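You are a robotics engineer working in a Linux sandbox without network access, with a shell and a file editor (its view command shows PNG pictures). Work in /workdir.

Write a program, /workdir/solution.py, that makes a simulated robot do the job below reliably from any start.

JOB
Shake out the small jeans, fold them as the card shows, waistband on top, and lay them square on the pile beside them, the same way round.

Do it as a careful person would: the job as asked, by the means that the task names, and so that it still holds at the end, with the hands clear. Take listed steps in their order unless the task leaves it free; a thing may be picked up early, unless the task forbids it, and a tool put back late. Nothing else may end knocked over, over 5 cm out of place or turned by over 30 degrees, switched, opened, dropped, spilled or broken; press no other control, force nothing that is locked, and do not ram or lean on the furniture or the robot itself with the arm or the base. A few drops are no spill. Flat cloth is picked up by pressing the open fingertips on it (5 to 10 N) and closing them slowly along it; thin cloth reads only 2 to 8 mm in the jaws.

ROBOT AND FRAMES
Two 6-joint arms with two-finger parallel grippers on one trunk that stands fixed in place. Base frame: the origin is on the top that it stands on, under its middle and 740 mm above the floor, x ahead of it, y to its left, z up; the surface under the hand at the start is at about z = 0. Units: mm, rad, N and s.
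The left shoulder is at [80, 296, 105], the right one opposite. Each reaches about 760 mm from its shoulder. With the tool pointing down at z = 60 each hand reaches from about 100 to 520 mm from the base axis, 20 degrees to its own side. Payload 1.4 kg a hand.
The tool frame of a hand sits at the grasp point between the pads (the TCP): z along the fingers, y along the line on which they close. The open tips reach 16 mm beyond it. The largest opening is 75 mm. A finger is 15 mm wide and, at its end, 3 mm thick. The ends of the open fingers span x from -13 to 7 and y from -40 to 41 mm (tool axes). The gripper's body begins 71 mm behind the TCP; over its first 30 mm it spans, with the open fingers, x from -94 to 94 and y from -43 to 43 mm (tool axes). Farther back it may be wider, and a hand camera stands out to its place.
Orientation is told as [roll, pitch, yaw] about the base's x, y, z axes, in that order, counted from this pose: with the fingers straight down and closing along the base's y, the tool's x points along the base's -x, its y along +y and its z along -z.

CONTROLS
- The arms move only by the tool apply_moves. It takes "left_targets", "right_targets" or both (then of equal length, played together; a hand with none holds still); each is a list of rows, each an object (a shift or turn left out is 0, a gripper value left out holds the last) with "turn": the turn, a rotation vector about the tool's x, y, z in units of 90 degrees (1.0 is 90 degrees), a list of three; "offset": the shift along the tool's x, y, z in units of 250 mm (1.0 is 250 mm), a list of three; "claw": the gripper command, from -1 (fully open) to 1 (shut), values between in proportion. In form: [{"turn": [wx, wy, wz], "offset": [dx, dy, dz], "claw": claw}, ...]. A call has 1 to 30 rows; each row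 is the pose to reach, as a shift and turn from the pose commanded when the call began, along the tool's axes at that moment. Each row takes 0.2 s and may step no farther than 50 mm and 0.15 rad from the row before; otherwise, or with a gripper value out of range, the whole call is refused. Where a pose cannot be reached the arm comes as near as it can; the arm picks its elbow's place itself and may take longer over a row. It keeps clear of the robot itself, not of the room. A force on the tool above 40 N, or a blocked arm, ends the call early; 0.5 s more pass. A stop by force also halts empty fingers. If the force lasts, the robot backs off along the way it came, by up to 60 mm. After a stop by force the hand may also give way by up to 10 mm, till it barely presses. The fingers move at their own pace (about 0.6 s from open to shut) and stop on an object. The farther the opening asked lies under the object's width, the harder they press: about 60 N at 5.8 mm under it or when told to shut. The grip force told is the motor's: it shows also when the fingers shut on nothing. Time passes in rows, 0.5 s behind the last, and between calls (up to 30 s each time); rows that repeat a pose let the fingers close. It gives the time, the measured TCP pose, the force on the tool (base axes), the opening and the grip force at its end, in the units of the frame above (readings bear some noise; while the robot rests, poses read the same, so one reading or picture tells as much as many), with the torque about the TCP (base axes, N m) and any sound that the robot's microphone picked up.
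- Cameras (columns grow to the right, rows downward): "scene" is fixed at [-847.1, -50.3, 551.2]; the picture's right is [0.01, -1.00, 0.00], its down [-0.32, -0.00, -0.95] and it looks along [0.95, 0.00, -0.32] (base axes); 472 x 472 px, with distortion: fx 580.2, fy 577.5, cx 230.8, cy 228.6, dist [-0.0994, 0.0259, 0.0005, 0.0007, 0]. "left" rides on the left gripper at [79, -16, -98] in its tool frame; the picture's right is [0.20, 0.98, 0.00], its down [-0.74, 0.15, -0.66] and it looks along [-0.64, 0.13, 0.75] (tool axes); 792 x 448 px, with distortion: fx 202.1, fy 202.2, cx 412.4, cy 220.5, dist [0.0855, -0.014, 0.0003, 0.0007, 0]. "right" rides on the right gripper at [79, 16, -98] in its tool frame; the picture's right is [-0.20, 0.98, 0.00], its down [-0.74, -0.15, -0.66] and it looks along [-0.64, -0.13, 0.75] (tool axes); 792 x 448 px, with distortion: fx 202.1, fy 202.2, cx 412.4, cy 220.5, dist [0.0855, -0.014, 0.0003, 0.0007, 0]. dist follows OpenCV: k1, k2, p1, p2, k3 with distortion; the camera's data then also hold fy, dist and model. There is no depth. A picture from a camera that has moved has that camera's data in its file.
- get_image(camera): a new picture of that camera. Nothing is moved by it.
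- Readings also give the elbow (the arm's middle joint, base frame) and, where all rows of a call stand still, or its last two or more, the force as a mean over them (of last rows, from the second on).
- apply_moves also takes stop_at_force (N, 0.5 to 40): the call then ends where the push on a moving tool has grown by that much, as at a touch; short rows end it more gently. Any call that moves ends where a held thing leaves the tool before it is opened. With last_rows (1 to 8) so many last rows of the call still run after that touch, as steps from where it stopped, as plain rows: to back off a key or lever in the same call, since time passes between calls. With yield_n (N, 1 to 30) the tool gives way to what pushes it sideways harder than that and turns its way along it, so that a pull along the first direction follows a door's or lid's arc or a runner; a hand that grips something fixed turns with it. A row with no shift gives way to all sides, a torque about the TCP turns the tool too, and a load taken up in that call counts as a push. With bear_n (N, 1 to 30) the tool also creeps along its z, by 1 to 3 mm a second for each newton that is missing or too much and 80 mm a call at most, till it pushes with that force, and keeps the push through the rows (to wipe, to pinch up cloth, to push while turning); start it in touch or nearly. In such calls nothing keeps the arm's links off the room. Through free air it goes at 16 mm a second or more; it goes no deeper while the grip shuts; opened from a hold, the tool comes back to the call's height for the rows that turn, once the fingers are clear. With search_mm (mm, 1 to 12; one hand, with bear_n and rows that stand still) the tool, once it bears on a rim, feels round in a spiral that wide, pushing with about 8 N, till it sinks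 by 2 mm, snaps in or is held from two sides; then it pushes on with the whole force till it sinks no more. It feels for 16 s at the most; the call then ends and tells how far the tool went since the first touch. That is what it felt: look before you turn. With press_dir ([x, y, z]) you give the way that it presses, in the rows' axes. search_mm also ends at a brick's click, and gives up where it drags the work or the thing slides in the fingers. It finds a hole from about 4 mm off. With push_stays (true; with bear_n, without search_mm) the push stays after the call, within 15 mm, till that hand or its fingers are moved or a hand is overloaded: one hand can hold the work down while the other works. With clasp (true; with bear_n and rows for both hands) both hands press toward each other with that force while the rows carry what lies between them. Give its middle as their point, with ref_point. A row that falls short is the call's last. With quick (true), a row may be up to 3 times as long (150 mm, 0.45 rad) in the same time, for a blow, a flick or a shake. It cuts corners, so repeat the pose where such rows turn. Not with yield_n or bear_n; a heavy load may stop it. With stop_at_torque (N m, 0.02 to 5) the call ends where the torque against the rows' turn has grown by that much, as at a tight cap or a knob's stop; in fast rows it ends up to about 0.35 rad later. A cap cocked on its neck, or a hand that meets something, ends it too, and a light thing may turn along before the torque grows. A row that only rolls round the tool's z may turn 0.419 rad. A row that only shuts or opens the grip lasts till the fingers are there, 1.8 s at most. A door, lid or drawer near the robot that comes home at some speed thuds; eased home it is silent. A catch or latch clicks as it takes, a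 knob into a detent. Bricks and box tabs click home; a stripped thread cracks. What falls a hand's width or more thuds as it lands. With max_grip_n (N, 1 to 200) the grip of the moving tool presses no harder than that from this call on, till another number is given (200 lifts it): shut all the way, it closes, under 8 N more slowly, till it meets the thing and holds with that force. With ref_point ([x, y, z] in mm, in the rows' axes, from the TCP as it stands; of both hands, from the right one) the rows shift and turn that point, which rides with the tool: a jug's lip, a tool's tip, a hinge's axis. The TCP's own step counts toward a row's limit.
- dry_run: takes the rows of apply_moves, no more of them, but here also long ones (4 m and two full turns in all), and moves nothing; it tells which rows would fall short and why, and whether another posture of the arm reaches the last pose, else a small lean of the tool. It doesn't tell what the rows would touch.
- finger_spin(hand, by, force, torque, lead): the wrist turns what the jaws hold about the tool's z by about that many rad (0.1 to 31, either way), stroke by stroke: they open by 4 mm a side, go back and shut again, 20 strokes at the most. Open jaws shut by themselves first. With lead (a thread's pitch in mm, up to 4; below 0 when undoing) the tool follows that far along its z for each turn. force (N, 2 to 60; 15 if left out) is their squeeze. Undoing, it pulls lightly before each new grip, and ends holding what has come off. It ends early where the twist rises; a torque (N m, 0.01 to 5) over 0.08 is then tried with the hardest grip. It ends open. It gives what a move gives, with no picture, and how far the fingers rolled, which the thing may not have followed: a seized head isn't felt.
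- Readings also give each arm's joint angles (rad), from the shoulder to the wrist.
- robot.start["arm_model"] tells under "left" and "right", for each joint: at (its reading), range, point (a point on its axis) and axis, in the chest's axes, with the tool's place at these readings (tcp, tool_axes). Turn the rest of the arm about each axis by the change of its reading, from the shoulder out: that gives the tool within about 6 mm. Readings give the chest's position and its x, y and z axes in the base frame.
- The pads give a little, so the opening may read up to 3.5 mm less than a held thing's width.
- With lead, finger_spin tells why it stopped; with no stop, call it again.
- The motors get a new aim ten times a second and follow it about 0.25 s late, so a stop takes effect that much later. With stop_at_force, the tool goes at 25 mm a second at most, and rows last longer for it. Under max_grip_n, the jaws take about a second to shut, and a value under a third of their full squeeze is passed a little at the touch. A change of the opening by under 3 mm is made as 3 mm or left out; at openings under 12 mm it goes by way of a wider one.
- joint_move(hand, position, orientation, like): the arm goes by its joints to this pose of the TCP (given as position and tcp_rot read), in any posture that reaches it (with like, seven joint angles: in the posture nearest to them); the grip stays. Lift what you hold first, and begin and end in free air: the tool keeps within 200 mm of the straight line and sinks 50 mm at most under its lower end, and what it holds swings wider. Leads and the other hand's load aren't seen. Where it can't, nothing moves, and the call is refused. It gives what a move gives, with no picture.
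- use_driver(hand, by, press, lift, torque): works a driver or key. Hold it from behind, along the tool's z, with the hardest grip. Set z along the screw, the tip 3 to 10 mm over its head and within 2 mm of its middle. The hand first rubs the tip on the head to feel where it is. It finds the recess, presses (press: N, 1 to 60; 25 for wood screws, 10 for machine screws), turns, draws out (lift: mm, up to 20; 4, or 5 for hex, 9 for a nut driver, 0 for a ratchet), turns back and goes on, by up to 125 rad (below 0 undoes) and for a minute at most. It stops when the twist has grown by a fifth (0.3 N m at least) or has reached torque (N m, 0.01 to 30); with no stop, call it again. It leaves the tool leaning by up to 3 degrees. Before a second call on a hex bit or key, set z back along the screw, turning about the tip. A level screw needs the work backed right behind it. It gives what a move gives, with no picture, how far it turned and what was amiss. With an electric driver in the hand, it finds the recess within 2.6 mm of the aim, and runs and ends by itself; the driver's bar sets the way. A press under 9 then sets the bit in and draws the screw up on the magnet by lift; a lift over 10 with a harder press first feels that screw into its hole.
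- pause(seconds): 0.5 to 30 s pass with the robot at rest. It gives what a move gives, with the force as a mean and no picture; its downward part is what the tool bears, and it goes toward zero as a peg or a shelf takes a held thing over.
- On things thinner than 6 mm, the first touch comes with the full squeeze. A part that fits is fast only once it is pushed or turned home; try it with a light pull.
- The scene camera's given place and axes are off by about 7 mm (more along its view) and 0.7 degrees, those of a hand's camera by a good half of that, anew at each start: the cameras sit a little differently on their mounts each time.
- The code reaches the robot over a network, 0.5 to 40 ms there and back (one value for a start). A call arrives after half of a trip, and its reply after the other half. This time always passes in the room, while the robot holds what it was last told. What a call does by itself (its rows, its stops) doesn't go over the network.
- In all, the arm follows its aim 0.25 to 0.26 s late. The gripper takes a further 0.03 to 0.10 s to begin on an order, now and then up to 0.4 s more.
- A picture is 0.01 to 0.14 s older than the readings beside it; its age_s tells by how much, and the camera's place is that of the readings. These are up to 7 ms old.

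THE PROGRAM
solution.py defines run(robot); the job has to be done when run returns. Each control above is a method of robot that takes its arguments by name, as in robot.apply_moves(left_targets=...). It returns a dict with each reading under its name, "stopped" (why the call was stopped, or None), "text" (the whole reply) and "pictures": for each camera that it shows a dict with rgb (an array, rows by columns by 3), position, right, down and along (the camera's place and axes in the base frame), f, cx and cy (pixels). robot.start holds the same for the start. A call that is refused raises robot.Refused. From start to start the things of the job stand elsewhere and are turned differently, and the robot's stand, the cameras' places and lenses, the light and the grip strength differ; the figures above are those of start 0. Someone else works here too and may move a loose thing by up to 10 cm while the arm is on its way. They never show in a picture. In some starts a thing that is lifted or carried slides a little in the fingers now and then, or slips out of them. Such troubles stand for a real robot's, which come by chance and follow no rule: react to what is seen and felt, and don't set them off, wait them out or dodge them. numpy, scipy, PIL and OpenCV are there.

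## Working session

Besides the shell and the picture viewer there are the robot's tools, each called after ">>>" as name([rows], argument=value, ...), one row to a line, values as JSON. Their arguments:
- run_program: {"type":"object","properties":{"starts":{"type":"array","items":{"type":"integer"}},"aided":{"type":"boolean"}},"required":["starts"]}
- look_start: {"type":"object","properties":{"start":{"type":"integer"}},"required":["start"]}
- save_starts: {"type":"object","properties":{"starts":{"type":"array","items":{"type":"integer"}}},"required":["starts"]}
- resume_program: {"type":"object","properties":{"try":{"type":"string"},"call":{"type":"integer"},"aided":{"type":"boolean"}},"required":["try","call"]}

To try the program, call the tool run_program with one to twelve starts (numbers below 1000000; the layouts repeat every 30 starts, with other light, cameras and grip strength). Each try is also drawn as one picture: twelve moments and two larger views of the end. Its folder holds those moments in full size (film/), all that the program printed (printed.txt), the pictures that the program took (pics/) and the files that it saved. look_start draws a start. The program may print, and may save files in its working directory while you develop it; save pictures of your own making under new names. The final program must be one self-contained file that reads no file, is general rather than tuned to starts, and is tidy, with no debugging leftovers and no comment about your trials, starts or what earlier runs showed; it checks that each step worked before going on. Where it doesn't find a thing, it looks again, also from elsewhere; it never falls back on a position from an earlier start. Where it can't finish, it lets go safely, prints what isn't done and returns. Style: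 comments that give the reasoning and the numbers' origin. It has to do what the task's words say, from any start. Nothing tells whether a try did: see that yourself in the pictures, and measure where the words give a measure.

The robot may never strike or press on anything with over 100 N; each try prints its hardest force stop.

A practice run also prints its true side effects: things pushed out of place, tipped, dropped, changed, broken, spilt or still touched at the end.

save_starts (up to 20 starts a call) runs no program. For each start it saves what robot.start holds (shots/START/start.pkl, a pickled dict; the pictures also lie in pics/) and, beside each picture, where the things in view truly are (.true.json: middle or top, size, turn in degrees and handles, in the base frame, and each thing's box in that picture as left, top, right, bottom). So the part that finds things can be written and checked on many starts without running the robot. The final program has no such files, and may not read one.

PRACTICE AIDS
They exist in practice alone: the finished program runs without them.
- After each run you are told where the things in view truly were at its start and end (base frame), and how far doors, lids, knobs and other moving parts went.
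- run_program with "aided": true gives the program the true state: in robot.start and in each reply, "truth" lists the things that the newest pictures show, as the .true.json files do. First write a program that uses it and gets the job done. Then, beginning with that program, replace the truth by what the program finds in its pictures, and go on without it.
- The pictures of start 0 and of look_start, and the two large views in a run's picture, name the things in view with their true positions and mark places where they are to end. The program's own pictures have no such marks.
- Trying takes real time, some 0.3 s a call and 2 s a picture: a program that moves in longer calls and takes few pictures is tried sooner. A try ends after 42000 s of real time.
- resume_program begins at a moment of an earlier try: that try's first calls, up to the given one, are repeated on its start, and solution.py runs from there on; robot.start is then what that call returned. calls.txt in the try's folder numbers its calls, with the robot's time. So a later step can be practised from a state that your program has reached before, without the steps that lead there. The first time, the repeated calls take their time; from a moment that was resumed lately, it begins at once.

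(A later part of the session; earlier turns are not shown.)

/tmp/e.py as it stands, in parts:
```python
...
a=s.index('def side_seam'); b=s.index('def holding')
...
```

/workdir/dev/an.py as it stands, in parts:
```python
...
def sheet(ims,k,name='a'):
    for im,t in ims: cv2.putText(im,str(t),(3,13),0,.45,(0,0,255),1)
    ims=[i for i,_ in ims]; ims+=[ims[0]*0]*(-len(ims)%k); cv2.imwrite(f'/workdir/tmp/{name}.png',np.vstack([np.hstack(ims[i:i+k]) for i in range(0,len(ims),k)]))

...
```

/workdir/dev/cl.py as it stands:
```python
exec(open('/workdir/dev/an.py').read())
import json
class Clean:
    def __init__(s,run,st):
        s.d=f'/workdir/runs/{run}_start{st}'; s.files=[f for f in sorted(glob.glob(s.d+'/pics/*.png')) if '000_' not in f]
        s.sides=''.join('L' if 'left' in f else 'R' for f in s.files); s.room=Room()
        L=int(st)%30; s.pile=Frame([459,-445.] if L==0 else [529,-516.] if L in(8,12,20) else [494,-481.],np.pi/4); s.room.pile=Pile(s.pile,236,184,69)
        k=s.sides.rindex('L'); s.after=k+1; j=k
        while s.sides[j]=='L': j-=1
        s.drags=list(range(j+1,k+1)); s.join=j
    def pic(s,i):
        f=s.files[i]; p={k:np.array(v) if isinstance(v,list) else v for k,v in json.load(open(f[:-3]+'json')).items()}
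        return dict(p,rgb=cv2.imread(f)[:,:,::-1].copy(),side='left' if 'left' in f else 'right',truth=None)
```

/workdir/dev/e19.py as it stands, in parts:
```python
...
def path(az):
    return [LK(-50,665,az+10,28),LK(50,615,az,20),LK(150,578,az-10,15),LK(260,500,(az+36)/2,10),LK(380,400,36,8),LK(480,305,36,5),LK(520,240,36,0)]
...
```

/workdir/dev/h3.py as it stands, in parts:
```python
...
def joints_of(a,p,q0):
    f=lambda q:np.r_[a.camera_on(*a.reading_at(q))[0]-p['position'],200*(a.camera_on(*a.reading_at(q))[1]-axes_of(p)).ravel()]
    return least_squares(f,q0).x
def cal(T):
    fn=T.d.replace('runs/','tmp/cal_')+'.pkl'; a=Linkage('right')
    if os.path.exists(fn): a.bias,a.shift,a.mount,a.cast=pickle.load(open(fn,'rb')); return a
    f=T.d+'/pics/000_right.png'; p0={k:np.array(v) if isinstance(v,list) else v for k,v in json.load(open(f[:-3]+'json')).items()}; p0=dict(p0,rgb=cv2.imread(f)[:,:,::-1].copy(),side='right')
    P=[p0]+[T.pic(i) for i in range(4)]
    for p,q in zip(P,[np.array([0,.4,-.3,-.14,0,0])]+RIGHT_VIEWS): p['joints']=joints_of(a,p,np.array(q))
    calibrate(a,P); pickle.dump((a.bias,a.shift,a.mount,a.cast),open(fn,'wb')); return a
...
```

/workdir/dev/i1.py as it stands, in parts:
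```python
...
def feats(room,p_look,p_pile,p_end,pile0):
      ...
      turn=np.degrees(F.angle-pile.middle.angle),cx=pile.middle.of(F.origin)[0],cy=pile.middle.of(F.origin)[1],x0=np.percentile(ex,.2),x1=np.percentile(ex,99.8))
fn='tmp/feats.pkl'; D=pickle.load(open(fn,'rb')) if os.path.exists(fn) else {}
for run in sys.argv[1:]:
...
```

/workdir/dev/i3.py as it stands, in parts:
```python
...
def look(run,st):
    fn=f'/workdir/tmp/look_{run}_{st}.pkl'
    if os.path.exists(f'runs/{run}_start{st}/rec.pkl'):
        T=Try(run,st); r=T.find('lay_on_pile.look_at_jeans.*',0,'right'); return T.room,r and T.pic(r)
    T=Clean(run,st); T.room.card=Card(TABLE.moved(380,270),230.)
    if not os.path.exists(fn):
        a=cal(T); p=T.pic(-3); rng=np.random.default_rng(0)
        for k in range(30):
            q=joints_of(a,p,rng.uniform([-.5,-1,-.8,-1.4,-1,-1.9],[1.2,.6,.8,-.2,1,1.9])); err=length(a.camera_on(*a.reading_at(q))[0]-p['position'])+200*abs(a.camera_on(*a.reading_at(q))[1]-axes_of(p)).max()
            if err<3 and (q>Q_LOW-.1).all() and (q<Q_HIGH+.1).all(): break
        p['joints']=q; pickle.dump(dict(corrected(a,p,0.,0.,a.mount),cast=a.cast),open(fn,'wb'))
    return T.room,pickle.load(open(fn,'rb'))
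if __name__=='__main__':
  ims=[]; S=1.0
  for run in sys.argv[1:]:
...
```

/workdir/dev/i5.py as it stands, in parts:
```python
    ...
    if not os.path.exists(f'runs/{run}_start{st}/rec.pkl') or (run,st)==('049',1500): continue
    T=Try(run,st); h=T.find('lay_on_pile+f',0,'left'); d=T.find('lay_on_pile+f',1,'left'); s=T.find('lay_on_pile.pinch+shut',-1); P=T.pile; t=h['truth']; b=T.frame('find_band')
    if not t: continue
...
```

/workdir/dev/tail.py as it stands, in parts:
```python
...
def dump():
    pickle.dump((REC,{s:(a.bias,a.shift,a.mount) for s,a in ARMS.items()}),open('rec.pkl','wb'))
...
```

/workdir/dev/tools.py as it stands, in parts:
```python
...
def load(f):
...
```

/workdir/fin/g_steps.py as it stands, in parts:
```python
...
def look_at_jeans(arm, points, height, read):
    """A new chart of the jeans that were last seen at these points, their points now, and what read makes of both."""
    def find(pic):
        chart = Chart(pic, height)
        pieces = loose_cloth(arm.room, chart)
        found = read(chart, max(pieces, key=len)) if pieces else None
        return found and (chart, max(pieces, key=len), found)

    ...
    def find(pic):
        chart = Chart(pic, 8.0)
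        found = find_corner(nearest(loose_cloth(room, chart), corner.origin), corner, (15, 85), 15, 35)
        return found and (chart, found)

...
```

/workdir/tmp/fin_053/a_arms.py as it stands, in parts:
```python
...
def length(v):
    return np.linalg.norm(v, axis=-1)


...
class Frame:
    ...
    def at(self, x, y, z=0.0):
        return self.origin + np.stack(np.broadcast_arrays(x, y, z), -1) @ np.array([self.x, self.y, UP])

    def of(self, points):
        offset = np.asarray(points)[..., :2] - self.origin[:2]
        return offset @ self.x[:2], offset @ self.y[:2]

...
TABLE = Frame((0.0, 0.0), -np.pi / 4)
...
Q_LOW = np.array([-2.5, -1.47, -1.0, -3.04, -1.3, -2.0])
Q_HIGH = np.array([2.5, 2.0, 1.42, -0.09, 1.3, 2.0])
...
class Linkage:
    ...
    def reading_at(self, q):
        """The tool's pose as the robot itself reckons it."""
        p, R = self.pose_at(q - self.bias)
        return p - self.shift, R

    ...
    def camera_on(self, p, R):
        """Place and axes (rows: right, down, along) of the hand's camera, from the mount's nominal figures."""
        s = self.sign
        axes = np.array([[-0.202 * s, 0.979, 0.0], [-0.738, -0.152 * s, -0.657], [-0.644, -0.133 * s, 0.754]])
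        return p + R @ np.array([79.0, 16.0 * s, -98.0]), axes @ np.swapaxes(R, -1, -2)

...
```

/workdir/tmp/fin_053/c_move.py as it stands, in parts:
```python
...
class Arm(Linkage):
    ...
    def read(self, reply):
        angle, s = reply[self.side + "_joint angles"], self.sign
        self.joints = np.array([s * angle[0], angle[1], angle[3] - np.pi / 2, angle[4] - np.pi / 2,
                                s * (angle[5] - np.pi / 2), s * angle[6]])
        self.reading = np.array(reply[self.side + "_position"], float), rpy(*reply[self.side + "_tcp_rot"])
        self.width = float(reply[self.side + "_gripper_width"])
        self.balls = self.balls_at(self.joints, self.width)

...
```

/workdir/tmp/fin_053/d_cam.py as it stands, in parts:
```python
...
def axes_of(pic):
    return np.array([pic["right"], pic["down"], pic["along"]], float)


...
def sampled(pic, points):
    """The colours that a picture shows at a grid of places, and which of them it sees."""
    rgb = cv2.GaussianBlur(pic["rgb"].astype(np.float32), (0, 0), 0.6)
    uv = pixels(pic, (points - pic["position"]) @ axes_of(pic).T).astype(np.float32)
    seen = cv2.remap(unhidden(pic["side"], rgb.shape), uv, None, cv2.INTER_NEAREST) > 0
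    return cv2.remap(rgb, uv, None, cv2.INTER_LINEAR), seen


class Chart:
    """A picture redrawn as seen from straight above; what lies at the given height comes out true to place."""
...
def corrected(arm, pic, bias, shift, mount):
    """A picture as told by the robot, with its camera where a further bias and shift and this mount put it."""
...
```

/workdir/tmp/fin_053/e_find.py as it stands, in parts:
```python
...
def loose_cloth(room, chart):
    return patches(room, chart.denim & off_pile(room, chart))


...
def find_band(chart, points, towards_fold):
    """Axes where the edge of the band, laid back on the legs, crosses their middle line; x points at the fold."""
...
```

>>> run_program(starts=[2988,3019,3050,3081,3112,3143,3174,3205,3236,3267,3298,3329])

```text
start 2988: the program ran to its end; ended at 260 s after 133 calls; force stops 0; side effects: none; picture: runs/057_start2988/film.png
truly, at the start (base frame, mm): small jeans middle [207.0, -163.0, 19.0], its own corners (two of the hem, then the upper outer ends) [[234.0, -453.0, 10.0], [304.0, -182.0, 5.0], [293.0, -188.0, 8.0], [194.0, -122.0, 2.0]], the middle of its top edge [275.0, -94.0, 3.0], 39% lying open; folded small jeans middle [494.0, -481.0, 64.0], turned -45.0 degrees; folded small jeans middle [484.0, -484.0, 39.0], turned -44.0 degrees; folded small jeans middle [495.0, -481.0, 13.0], turned -46.0 degrees; jeans folding card middle [532.0, -3.0, 133.0], turned -45.0 degrees
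truly, at the end (base frame, mm): small jeans middle [490.0, -473.0, 92.0], its own corners (two of the hem, then the upper outer ends) [[440.0, -506.0, 79.0], [427.0, -494.0, 79.0], [549.0, -372.0, 110.0], [534.0, -386.0, 98.0]], the middle of its top edge [617.0, -453.0, 102.0], 22% lying open; folded small jeans middle [494.0, -481.0, 64.0], turned -45.0 degrees; folded small jeans middle [484.0, -484.0, 39.0], turned -44.0 degrees; folded small jeans middle [495.0, -481.0, 13.0], turned -46.0 degrees; jeans folding card middle [532.0, -3.0, 133.0], turned -45.0 degrees

start 3019: the program ran to its end; ended at 224 s after 113 calls; force stops 0; side effects: none; picture: runs/057_start3019/film.png
truly, at the start (base frame, mm): small jeans middle [221.0, -106.0, 19.0], its own corners (two of the hem, then the upper outer ends) [[202.0, -396.0, 10.0], [314.0, -140.0, 5.0], [302.0, -144.0, 8.0], [215.0, -63.0, 2.0]], the middle of its top edge [299.0, -48.0, 3.0], 39% lying open; folded small jeans middle [494.0, -481.0, 64.0], turned -45.0 degrees; folded small jeans middle [484.0, -484.0, 39.0], turned -44.0 degrees; jeans folding card middle [399.0, 42.0, 133.0], turned -39.0 degrees; folded small jeans middle [495.0, -481.0, 13.0], turned -46.0 degrees
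truly, at the end (base frame, mm): small jeans middle [500.0, -478.0, 92.0], its own corners (two of the hem, then the upper outer ends) [[432.0, -495.0, 79.0], [446.0, -484.0, 83.0], [555.0, -373.0, 107.0], [535.0, -380.0, 102.0]], the middle of its top edge [631.0, -442.0, 83.0], 23% lying open; folded small jeans middle [494.0, -481.0, 64.0], turned -45.0 degrees; folded small jeans middle [484.0, -484.0, 39.0], turned -44.0 degrees; jeans folding card middle [399.0, 42.0, 133.0], turned -39.0 degrees; folded small jeans middle [495.0, -481.0, 13.0], turned -46.0 degrees

start 3050: the program ran to its end; ended at 227 s after 120 calls; force stops 0; side effects: none; picture: runs/057_start3050/film.png
truly, at the start (base frame, mm): small jeans middle [297.0, -219.0, 19.0], its own corners (two of the hem, then the upper outer ends) [[271.0, -509.0, 10.0], [389.0, -256.0, 5.0], [377.0, -259.0, 8.0], [292.0, -177.0, 2.0]], the middle of its top edge [377.0, -164.0, 3.0], 39% lying open; jeans folding card middle [536.0, -94.0, 133.0], turned -43.0 degrees; folded small jeans middle [529.0, -516.0, 64.0], turned -45.0 degrees; folded small jeans middle [520.0, -519.0, 39.0], turned -44.0 degrees; folded small jeans middle [531.0, -516.0, 13.0], turned -46.0 degrees
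truly, at the end (base frame, mm): small jeans middle [538.0, -519.0, 92.0], its own corners (two of the hem, then the upper outer ends) [[461.0, -542.0, 80.0], [471.0, -529.0, 85.0], [588.0, -414.0, 109.0], [570.0, -421.0, 100.0]], the middle of its top edge [667.0, -476.0, 87.0], 23% lying open; folded small jeans middle [529.0, -516.0, 64.0], turned -45.0 degrees; folded small jeans middle [520.0, -519.0, 39.0], turned -44.0 degrees; folded small jeans middle [531.0, -516.0, 13.0], turned -46.0 degrees

start 3081: the program ran to its end; ended at 215 s after 107 calls; force stops 0; side effects: none; picture: runs/057_start3081/film.png
truly, at the start (base frame, mm): small jeans middle [201.0, -65.0, 19.0], its own corners (two of the hem, then the upper outer ends) [[181.0, -355.0, 9.0], [293.0, -100.0, 5.0], [282.0, -103.0, 8.0], [196.0, -22.0, 2.0]], the middle of its top edge [280.0, -8.0, 4.0], 39% lying open; folded small jeans middle [494.0, -481.0, 64.0], turned -45.0 degrees; jeans folding card middle [505.0, -97.0, 133.0], turned -45.0 degrees; folded small jeans middle [484.0, -484.0, 39.0], turned -44.0 degrees; folded small jeans middle [495.0, -481.0, 13.0], turned -46.0 degrees
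truly, at the end (base frame, mm): small jeans middle [501.0, -477.0, 92.0], its own corners (two of the hem, then the upper outer ends) [[440.0, -488.0, 79.0], [443.0, -492.0, 82.0], [551.0, -379.0, 110.0], [538.0, -380.0, 102.0]], the middle of its top edge [633.0, -446.0, 89.0], 22% lying open; folded small jeans middle [494.0, -481.0, 64.0], turned -45.0 degrees; folded small jeans middle [484.0, -484.0, 39.0], turned -44.0 degrees; folded small jeans middle [495.0, -481.0, 13.0], turned -46.0 degrees

start 3112: the program ran to its end; ended at 278 s after 139 calls; force stops 0; side effects: none; picture: runs/057_start3112/film.png
truly, at the start (base frame, mm): small jeans middle [228.0, -111.0, 19.0], its own corners (two of the hem, then the upper outer ends) [[234.0, -402.0, 10.0], [323.0, -138.0, 5.0], [312.0, -142.0, 8.0], [219.0, -70.0, 2.0]], the middle of its top edge [301.0, -47.0, 3.0], 39% lying open; folded small jeans middle [494.0, -481.0, 64.0], turned -45.0 degrees; folded small jeans middle [484.0, -484.0, 39.0], turned -44.0 degrees; jeans folding card middle [532.0, -91.0, 133.0], turned -49.0 degrees; folded small jeans middle [495.0, -481.0, 13.0], turned -46.0 degrees
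truly, at the end (base frame, mm): small jeans middle [503.0, -479.0, 92.0], its own corners (two of the hem, then the upper outer ends) [[416.0, -491.0, 79.0], [422.0, -504.0, 79.0], [555.0, -383.0, 106.0], [541.0, -378.0, 99.0]], the middle of its top edge [634.0, -439.0, 87.0], 23% lying open; folded small jeans middle [494.0, -481.0, 64.0], turned -45.0 degrees; folded small jeans middle [484.0, -484.0, 39.0], turned -44.0 degrees; folded small jeans middle [495.0, -481.0, 13.0], turned -46.0 degrees

start 3143: the program ran to its end; ended at 293 s after 157 calls; force stops 0; side effects: none; picture: runs/057_start3143/film.png
truly, at the start (base frame, mm): small jeans middle [217.0, -116.0, 19.0], its own corners (two of the hem, then the upper outer ends) [[184.0, -405.0, 10.0], [308.0, -154.0, 5.0], [296.0, -157.0, 8.0], [213.0, -73.0, 2.0]], the middle of its top edge [298.0, -62.0, 3.0], 39% lying open; folded small jeans middle [494.0, -481.0, 64.0], turned -45.0 degrees; folded small jeans middle [484.0, -484.0, 39.0], turned -44.0 degrees; jeans folding card middle [556.0, -111.0, 133.0], turned -32.0 degrees; folded small jeans middle [495.0, -481.0, 13.0], turned -46.0 degrees
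truly, at the end (base frame, mm): small jeans middle [507.0, -475.0, 92.0], its own corners (two of the hem, then the upper outer ends) [[438.0, -492.0, 80.0], [429.0, -470.0, 79.0], [544.0, -367.0, 117.0], [535.0, -375.0, 102.0]], the middle of its top edge [636.0, -428.0, 95.0], 22% lying open; folded small jeans middle [494.0, -481.0, 64.0], turned -45.0 degrees; folded small jeans middle [484.0, -484.0, 39.0], turned -44.0 degrees; jeans folding card middle [557.0, -110.0, 133.0], turned -32.0 degrees; folded small jeans middle [495.0, -481.0, 13.0], turned -46.0 degrees
Not done: the jeans are not laid square on the pile; the jeans don't lie like the others.

start 3174: the program ran to its end; ended at 257 s after 131 calls; force stops 0; side effects: none; picture: runs/057_start3174/film.png
truly, at the start (base frame, mm): small jeans middle [217.0, -162.0, 19.0], its own corners (two of the hem, then the upper outer ends) [[269.0, -448.0, 10.0], [316.0, -172.0, 5.0], [305.0, -179.0, 8.0], [201.0, -122.0, 2.0]], the middle of its top edge [279.0, -87.0, 3.0], 39% lying open; folded small jeans middle [494.0, -481.0, 64.0], turned -45.0 degrees; jeans folding card middle [530.0, -110.0, 133.0], turned -50.0 degrees; folded small jeans middle [484.0, -484.0, 39.0], turned -44.0 degrees; folded small jeans middle [495.0, -481.0, 13.0], turned -46.0 degrees
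truly, at the end (base frame, mm): small jeans middle [492.0, -481.0, 92.0], its own corners (two of the hem, then the upper outer ends) [[420.0, -501.0, 79.0], [415.0, -492.0, 81.0], [541.0, -376.0, 110.0], [533.0, -391.0, 98.0]], the middle of its top edge [624.0, -447.0, 91.0], 22% lying open; folded small jeans middle [494.0, -481.0, 64.0], turned -45.0 degrees; folded small jeans middle [484.0, -484.0, 39.0], turned -44.0 degrees; folded small jeans middle [495.0, -481.0, 13.0], turned -46.0 degrees

start 3205: the program ran to its end; ended at 223 s after 108 calls; force stops 0; side effects: none; picture: runs/057_start3205/film.png
truly, at the start (base frame, mm): small jeans middle [253.0, -143.0, 19.0], its own corners (two of the hem, then the upper outer ends) [[298.0, -430.0, 10.0], [351.0, -156.0, 5.0], [341.0, -162.0, 8.0], [239.0, -102.0, 2.0]], the middle of its top edge [317.0, -69.0, 3.0], 39% lying open; folded small jeans middle [494.0, -481.0, 64.0], turned -45.0 degrees; folded small jeans middle [484.0, -484.0, 39.0], turned -44.0 degrees; folded small jeans middle [495.0, -481.0, 13.0], turned -46.0 degrees; jeans folding card middle [540.0, -47.0, 133.0], turned -50.0 degrees
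truly, at the end (base frame, mm): small jeans middle [496.0, -480.0, 93.0], its own corners (two of the hem, then the upper outer ends) [[433.0, -484.0, 80.0], [446.0, -500.0, 84.0], [552.0, -377.0, 109.0], [539.0, -388.0, 101.0]], the middle of its top edge [629.0, -452.0, 89.0], 22% lying open; folded small jeans middle [494.0, -481.0, 64.0], turned -45.0 degrees; folded small jeans middle [484.0, -484.0, 39.0], turned -44.0 degrees; folded small jeans middle [495.0, -481.0, 13.0], turned -46.0 degrees

start 3236: the program ran to its end; ended at 240 s after 123 calls; force stops 0; side effects: none; picture: runs/057_start3236/film.png
truly, at the start (base frame, mm): small jeans middle [200.0, -177.0, 19.0], its own corners (two of the hem, then the upper outer ends) [[151.0, -464.0, 10.0], [288.0, -220.0, 5.0], [276.0, -223.0, 8.0], [198.0, -134.0, 2.0]], the middle of its top edge [283.0, -127.0, 3.0], 39% lying open; folded small jeans middle [494.0, -481.0, 64.0], turned -45.0 degrees; folded small jeans middle [484.0, -484.0, 39.0], turned -44.0 degrees; folded small jeans middle [495.0, -481.0, 13.0], turned -46.0 degrees; jeans folding card middle [545.0, -67.0, 133.0], turned -41.0 degrees
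truly, at the end (base frame, mm): small jeans middle [489.0, -491.0, 93.0], its own corners (two of the hem, then the upper outer ends) [[434.0, -492.0, 78.0], [422.0, -506.0, 79.0], [550.0, -392.0, 117.0], [542.0, -406.0, 106.0]], the middle of its top edge [620.0, -469.0, 93.0], 22% lying open; folded small jeans middle [494.0, -481.0, 64.0], turned -45.0 degrees; folded small jeans middle [484.0, -484.0, 39.0], turned -44.0 degrees; folded small jeans middle [495.0, -481.0, 13.0], turned -46.0 degrees

start 3267: the program ran to its end; ended at 221 s after 112 calls; force stops 0; side effects: none; picture: runs/057_start3267/film.png
truly, at the start (base frame, mm): small jeans middle [196.0, -109.0, 19.0], its own corners (two of the hem, then the upper outer ends) [[179.0, -400.0, 10.0], [289.0, -143.0, 5.0], [277.0, -147.0, 8.0], [190.0, -67.0, 2.0]], the middle of its top edge [274.0, -51.0, 3.0], 39% lying open; folded small jeans middle [494.0, -481.0, 64.0], turned -45.0 degrees; folded small jeans middle [484.0, -484.0, 39.0], turned -44.0 degrees; folded small jeans middle [495.0, -481.0, 13.0], turned -46.0 degrees; jeans folding card middle [436.0, 13.0, 133.0], turned -57.0 degrees
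truly, at the end (base frame, mm): small jeans middle [498.0, -476.0, 91.0], its own corners (two of the hem, then the upper outer ends) [[453.0, -492.0, 79.0], [434.0, -478.0, 80.0], [555.0, -379.0, 107.0], [544.0, -390.0, 99.0]], the middle of its top edge [629.0, -454.0, 91.0], 22% lying open; folded small jeans middle [494.0, -481.0, 64.0], turned -45.0 degrees; folded small jeans middle [484.0, -484.0, 39.0], turned -44.0 degrees; folded small jeans middle [495.0, -481.0, 13.0], turned -46.0 degrees; jeans folding card middle [436.0, 13.0, 133.0], turned -57.0 degrees

start 3298: the program ran to its end; ended at 224 s after 112 calls; force stops 0; side effects: none; picture: runs/057_start3298/film.png
truly, at the start (base frame, mm): small jeans middle [241.0, -109.0, 19.0], its own corners (two of the hem, then the upper outer ends) [[214.0, -399.0, 10.0], [333.0, -146.0, 5.0], [321.0, -149.0, 8.0], [236.0, -67.0, 2.0]], the middle of its top edge [321.0, -54.0, 3.0], 39% lying open; folded small jeans middle [494.0, -481.0, 64.0], turned -45.0 degrees; folded small jeans middle [484.0, -484.0, 39.0], turned -44.0 degrees; jeans folding card middle [412.0, 51.0, 133.0], turned -36.0 degrees; folded small jeans middle [495.0, -481.0, 13.0], turned -46.0 degrees
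truly, at the end (base frame, mm): small jeans middle [493.0, -474.0, 91.0], its own corners (two of the hem, then the upper outer ends) [[421.0, -468.0, 79.0], [434.0, -466.0, 84.0], [561.0, -385.0, 109.0], [544.0, -389.0, 101.0]], the middle of its top edge [626.0, -461.0, 85.0], 24% lying open; folded small jeans middle [494.0, -481.0, 64.0], turned -45.0 degrees; folded small jeans middle [484.0, -484.0, 39.0], turned -44.0 degrees; folded small jeans middle [495.0, -481.0, 13.0], turned -46.0 degrees; jeans folding card middle [412.0, 51.0, 133.0], turned -36.0 degrees

start 3329: the program ran to its end; ended at 231 s after 116 calls; force stops 0; side effects: none; picture: runs/057_start3329/film.png
truly, at the start (base frame, mm): small jeans middle [236.0, -154.0, 19.0], its own corners (two of the hem, then the upper outer ends) [[158.0, -435.0, 10.0], [319.0, -207.0, 5.0], [307.0, -208.0, 8.0], [239.0, -111.0, 2.0]], the middle of its top edge [324.0, -114.0, 3.0], 39% lying open; folded small jeans middle [494.0, -481.0, 64.0], turned -45.0 degrees; folded small jeans middle [484.0, -484.0, 39.0], turned -44.0 degrees; jeans folding card middle [394.0, 41.0, 133.0], turned -39.0 degrees; folded small jeans middle [495.0, -481.0, 13.0], turned -46.0 degrees
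truly, at the end (base frame, mm): small jeans middle [490.0, -481.0, 93.0], its own corners (two of the hem, then the upper outer ends) [[432.0, -475.0, 79.0], [428.0, -494.0, 79.0], [540.0, -378.0, 110.0], [535.0, -393.0, 98.0]], the middle of its top edge [621.0, -450.0, 90.0], 22% lying open; folded small jeans middle [494.0, -481.0, 64.0], turned -45.0 degrees; folded small jeans middle [484.0, -484.0, 39.0], turned -44.0 degrees; folded small jeans middle [495.0, -481.0, 13.0], turned -46.0 degrees; jeans folding card middle [394.0, 41.0, 133.0], turned -39.0 degrees
```

```bash
cd /workdir; python3 dev/h3.py 057
```

```text
2988 pile [-3, -5, 0, 236, 184] packet x [-120, 120] y [-76, 108] box [241, 184] turn [-2]
3019 pile [-1, 0, 0, 240, 186] packet x [-116, 130] y [-87, 91] box [248, 183] turn [3]
3050 pile [-4, 0, 0, 238, 186] packet x [-123, 127] y [-87, 97] box [244, 192] turn [4]
3081 pile [-4, 0, 0, 238, 186] packet x [-119, 123] y [-85, 87] box [242, 176] turn [1]
3112 pile [0, -3, 0, 242, 188] packet x [-115, 129] y [-99, 90] box [242, 191] turn [6]
3143 pile [1, -3, 0, 240, 188] packet x [-120, 136] y [-96, 90] box [246, 190] turn [8]
3174 pile [-3, -1, 0, 236, 184] packet x [-120, 116] y [-84, 86] box [235, 175] turn [3]
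3205 pile [-2, -1, 0, 238, 188] packet x [-119, 123] y [-84, 88] box [244, 176] turn [1]
3236 pile [-4, 0, -2, 242, 188] packet x [-134, 109] y [-86, 89] box [244, 178] turn [0]
3267 pile [-2, -1, 0, 242, 188] packet x [-119, 121] y [-83, 90] box [240, 178] turn [-1]
3298 pile [-2, -1, 0, 242, 188] packet x [-127, 117] y [-78, 102] box [247, 180] turn [-4]
3329 pile [-2, 0, 0, 238, 186] packet x [-123, 115] y [-81, 89] box [238, 175] turn [3]
```

View /workdir/tmp/a.png

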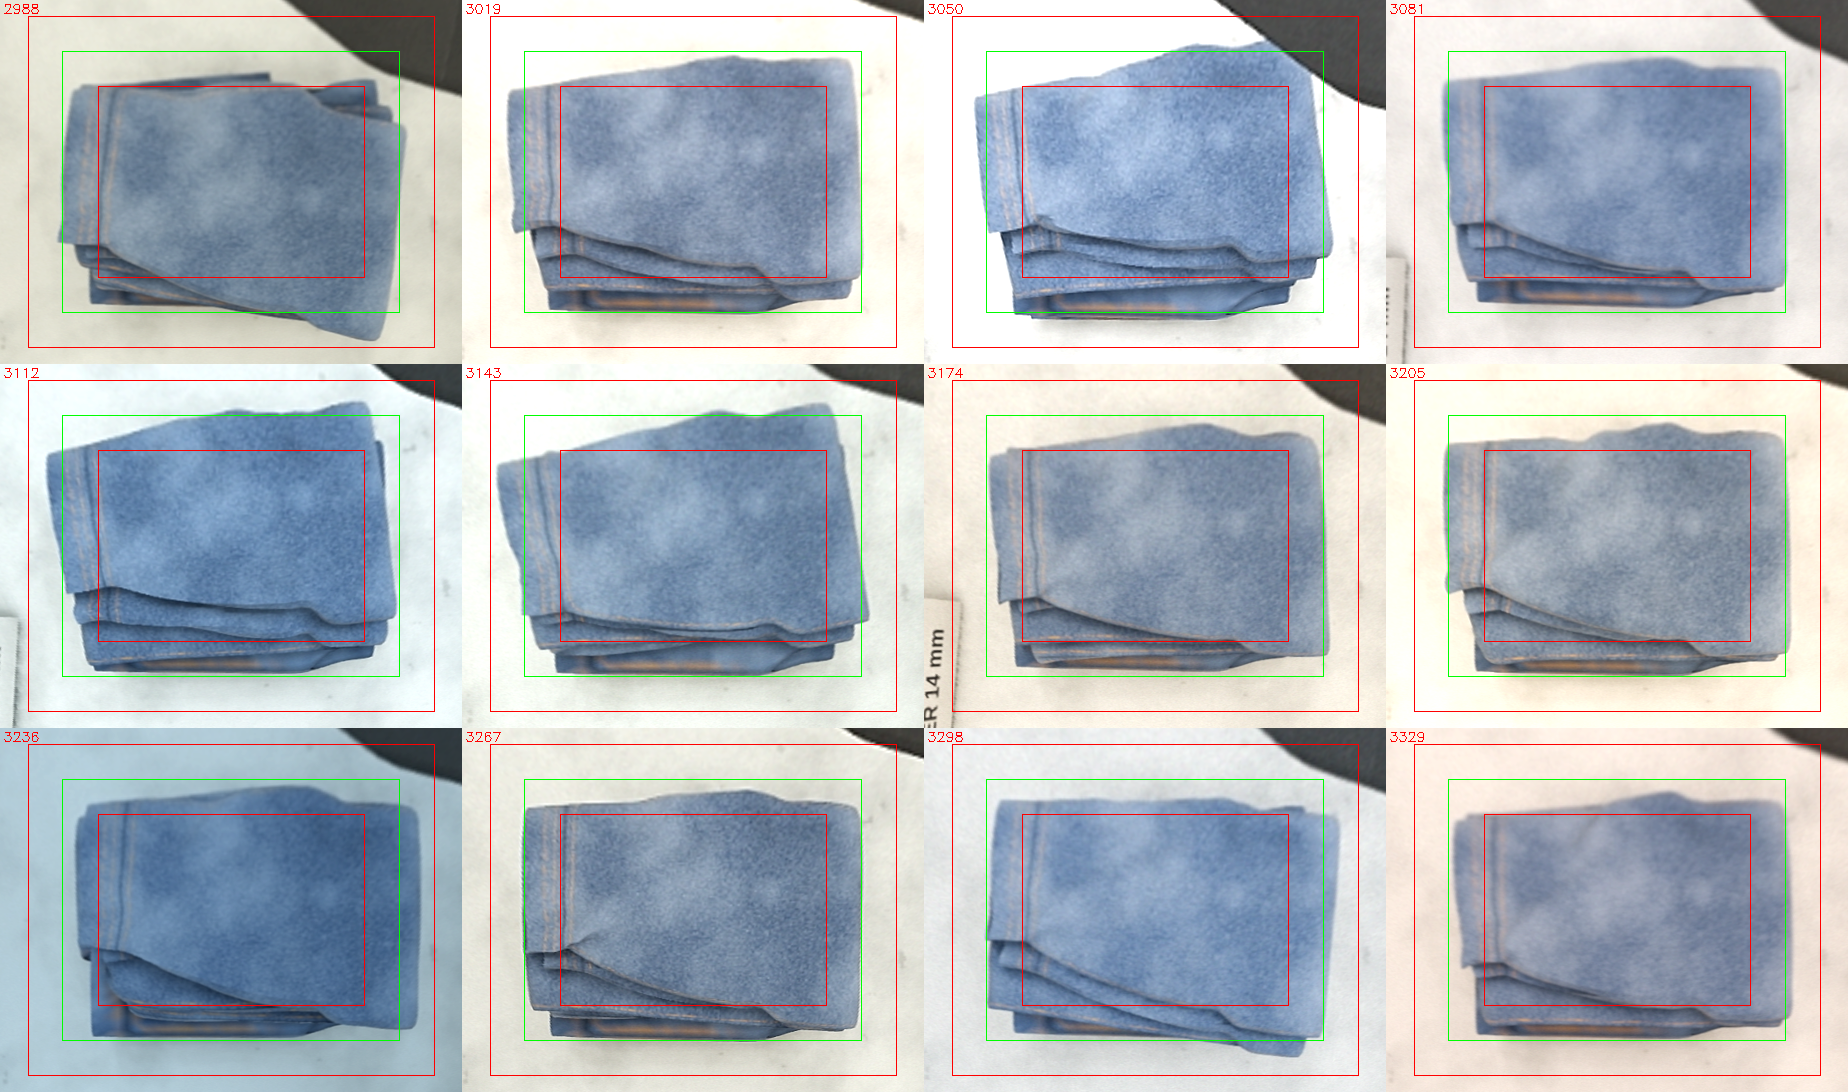

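```bash
cd /workdir; python3 dev/i1.py 057; cat > dev/i6.py <<'E'
src=open('/workdir/dev/i3.py').read().split("if __name__=='__main__':\n  ims")[0]; exec(src)
D=pickle.load(open('tmp/feats.pkl','rb')); X=[]; ims=[]; keys=[]
for (run,st),f in D.items():
    if (run,st)==('049',1500): continue
    dev=os.path.exists(f'runs/{run}_start{st}/rec.pkl')
    if dev:
        T=Try(run,st); room=T.room; p=T.pic(T.find('lay_on_pile.look_at_jeans.*',-1,'right')); r=T.find('lay_on_pile.pinch',-1,'right'); c=T.pic(r)
    else:
        room,p=look(run,st); T=Clean(run,st); a=cal(T); c=T.pic(-2); rng=np.random.default_rng(0)
        for k in range(40):
            q=joints_of(a,c,rng.uniform([-.5,-1,-.8,-1.4,-1,-1.9],[1.2,.6,.8,-.2,1,1.9])); err=length(a.camera_on(*a.reading_at(q))[0]-c['position'])+200*abs(a.camera_on(*a.reading_at(q))[1]-axes_of(c)).max()
            if err<3 and (q>Q_LOW-.1).all() and (q<Q_HIGH+.1).all(): break
        c['joints']=q; c=dict(corrected(a,c,0.,0.,a.mount),cast=a.cast)
    ch=Chart(p,20.); pts=max(loose_cloth(room,ch),key=len); b=find_band(ch,pts,TABLE.x); x,y=b.of(pts); w=1+(x>0); com=(y*w).sum()/w.sum()
    def edge(pic):
        g=b.at(*np.meshgrid(np.arange(-70,-10,3.),np.arange(-130,90,1.),indexing='ij'),5); rgb,seen=sampled(pic,g); d=(np.log((rgb[...,2]+8)/(rgb[...,0]+8))-ch.cast>.14)
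        ok=seen[np.arange(len(d)),np.maximum((d&seen).argmax(1)-3,0)]; return np.median((d&seen).argmax(1)[ok])-130 if ok.any() else np.nan
    X.append([f['turn'],f['cy'],com,edge(c)-edge(p),b.of(np.array(r['truth']['centre']))[1] if dev else np.nan,f['fs'],f['far']]); keys.append((run,st))
    if run=='057': ims.append((cv2.resize(c['rgb'][:,:,::-1],None,fx=.5,fy=.5),'%s %.0f'%(st,f['turn'])))
X=np.array(X); K='turn cy com close truecom fs far'.split(); sheet(ims,4); pickle.dump((keys,X),open('tmp/i6.pkl','wb'))
for i,k in enumerate(K):
    m=np.isfinite(X[:,i]); print(k,m.sum(),*(['%.1f sd %.1f r %.2f slope %.2f'%(X[m,i].mean(),X[m,i].std(),np.corrcoef(X[m,0],X[m,i])[0,1],np.polyfit(X[m,i],X[m,0],1)[0])] if m.sum()>3 else []))
E
python3 dev/i6.py
```

```text
turn 107 1.4 sd 3.0 r 1.00 slope 1.00
cy 107 0.7 sd 5.7 r -0.77 slope -0.40
com 107 -4.4 sd 3.9 r -0.23 slope -0.18
close 1
truecom 47 -3.8 sd 4.5 r 0.12 slope 0.08
fs 107 -1.3 sd 2.2 r -0.45 slope -0.61
far 107 3.6 sd 1.7 r 0.38 slope 0.65
```

View /workdir/tmp/a.png

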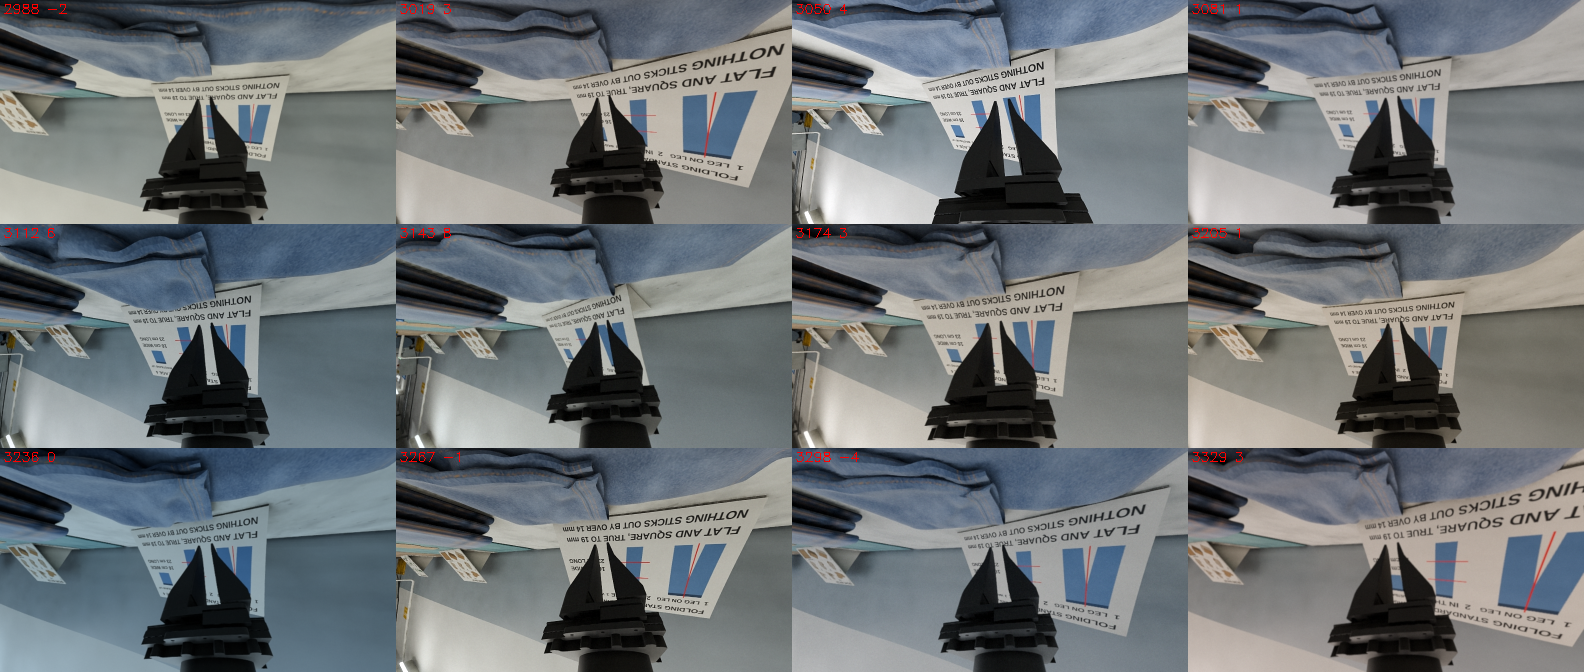

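```bash
cd /workdir; cmp solution.py tmp/clean_057.py && echo same
```

```text
same
```

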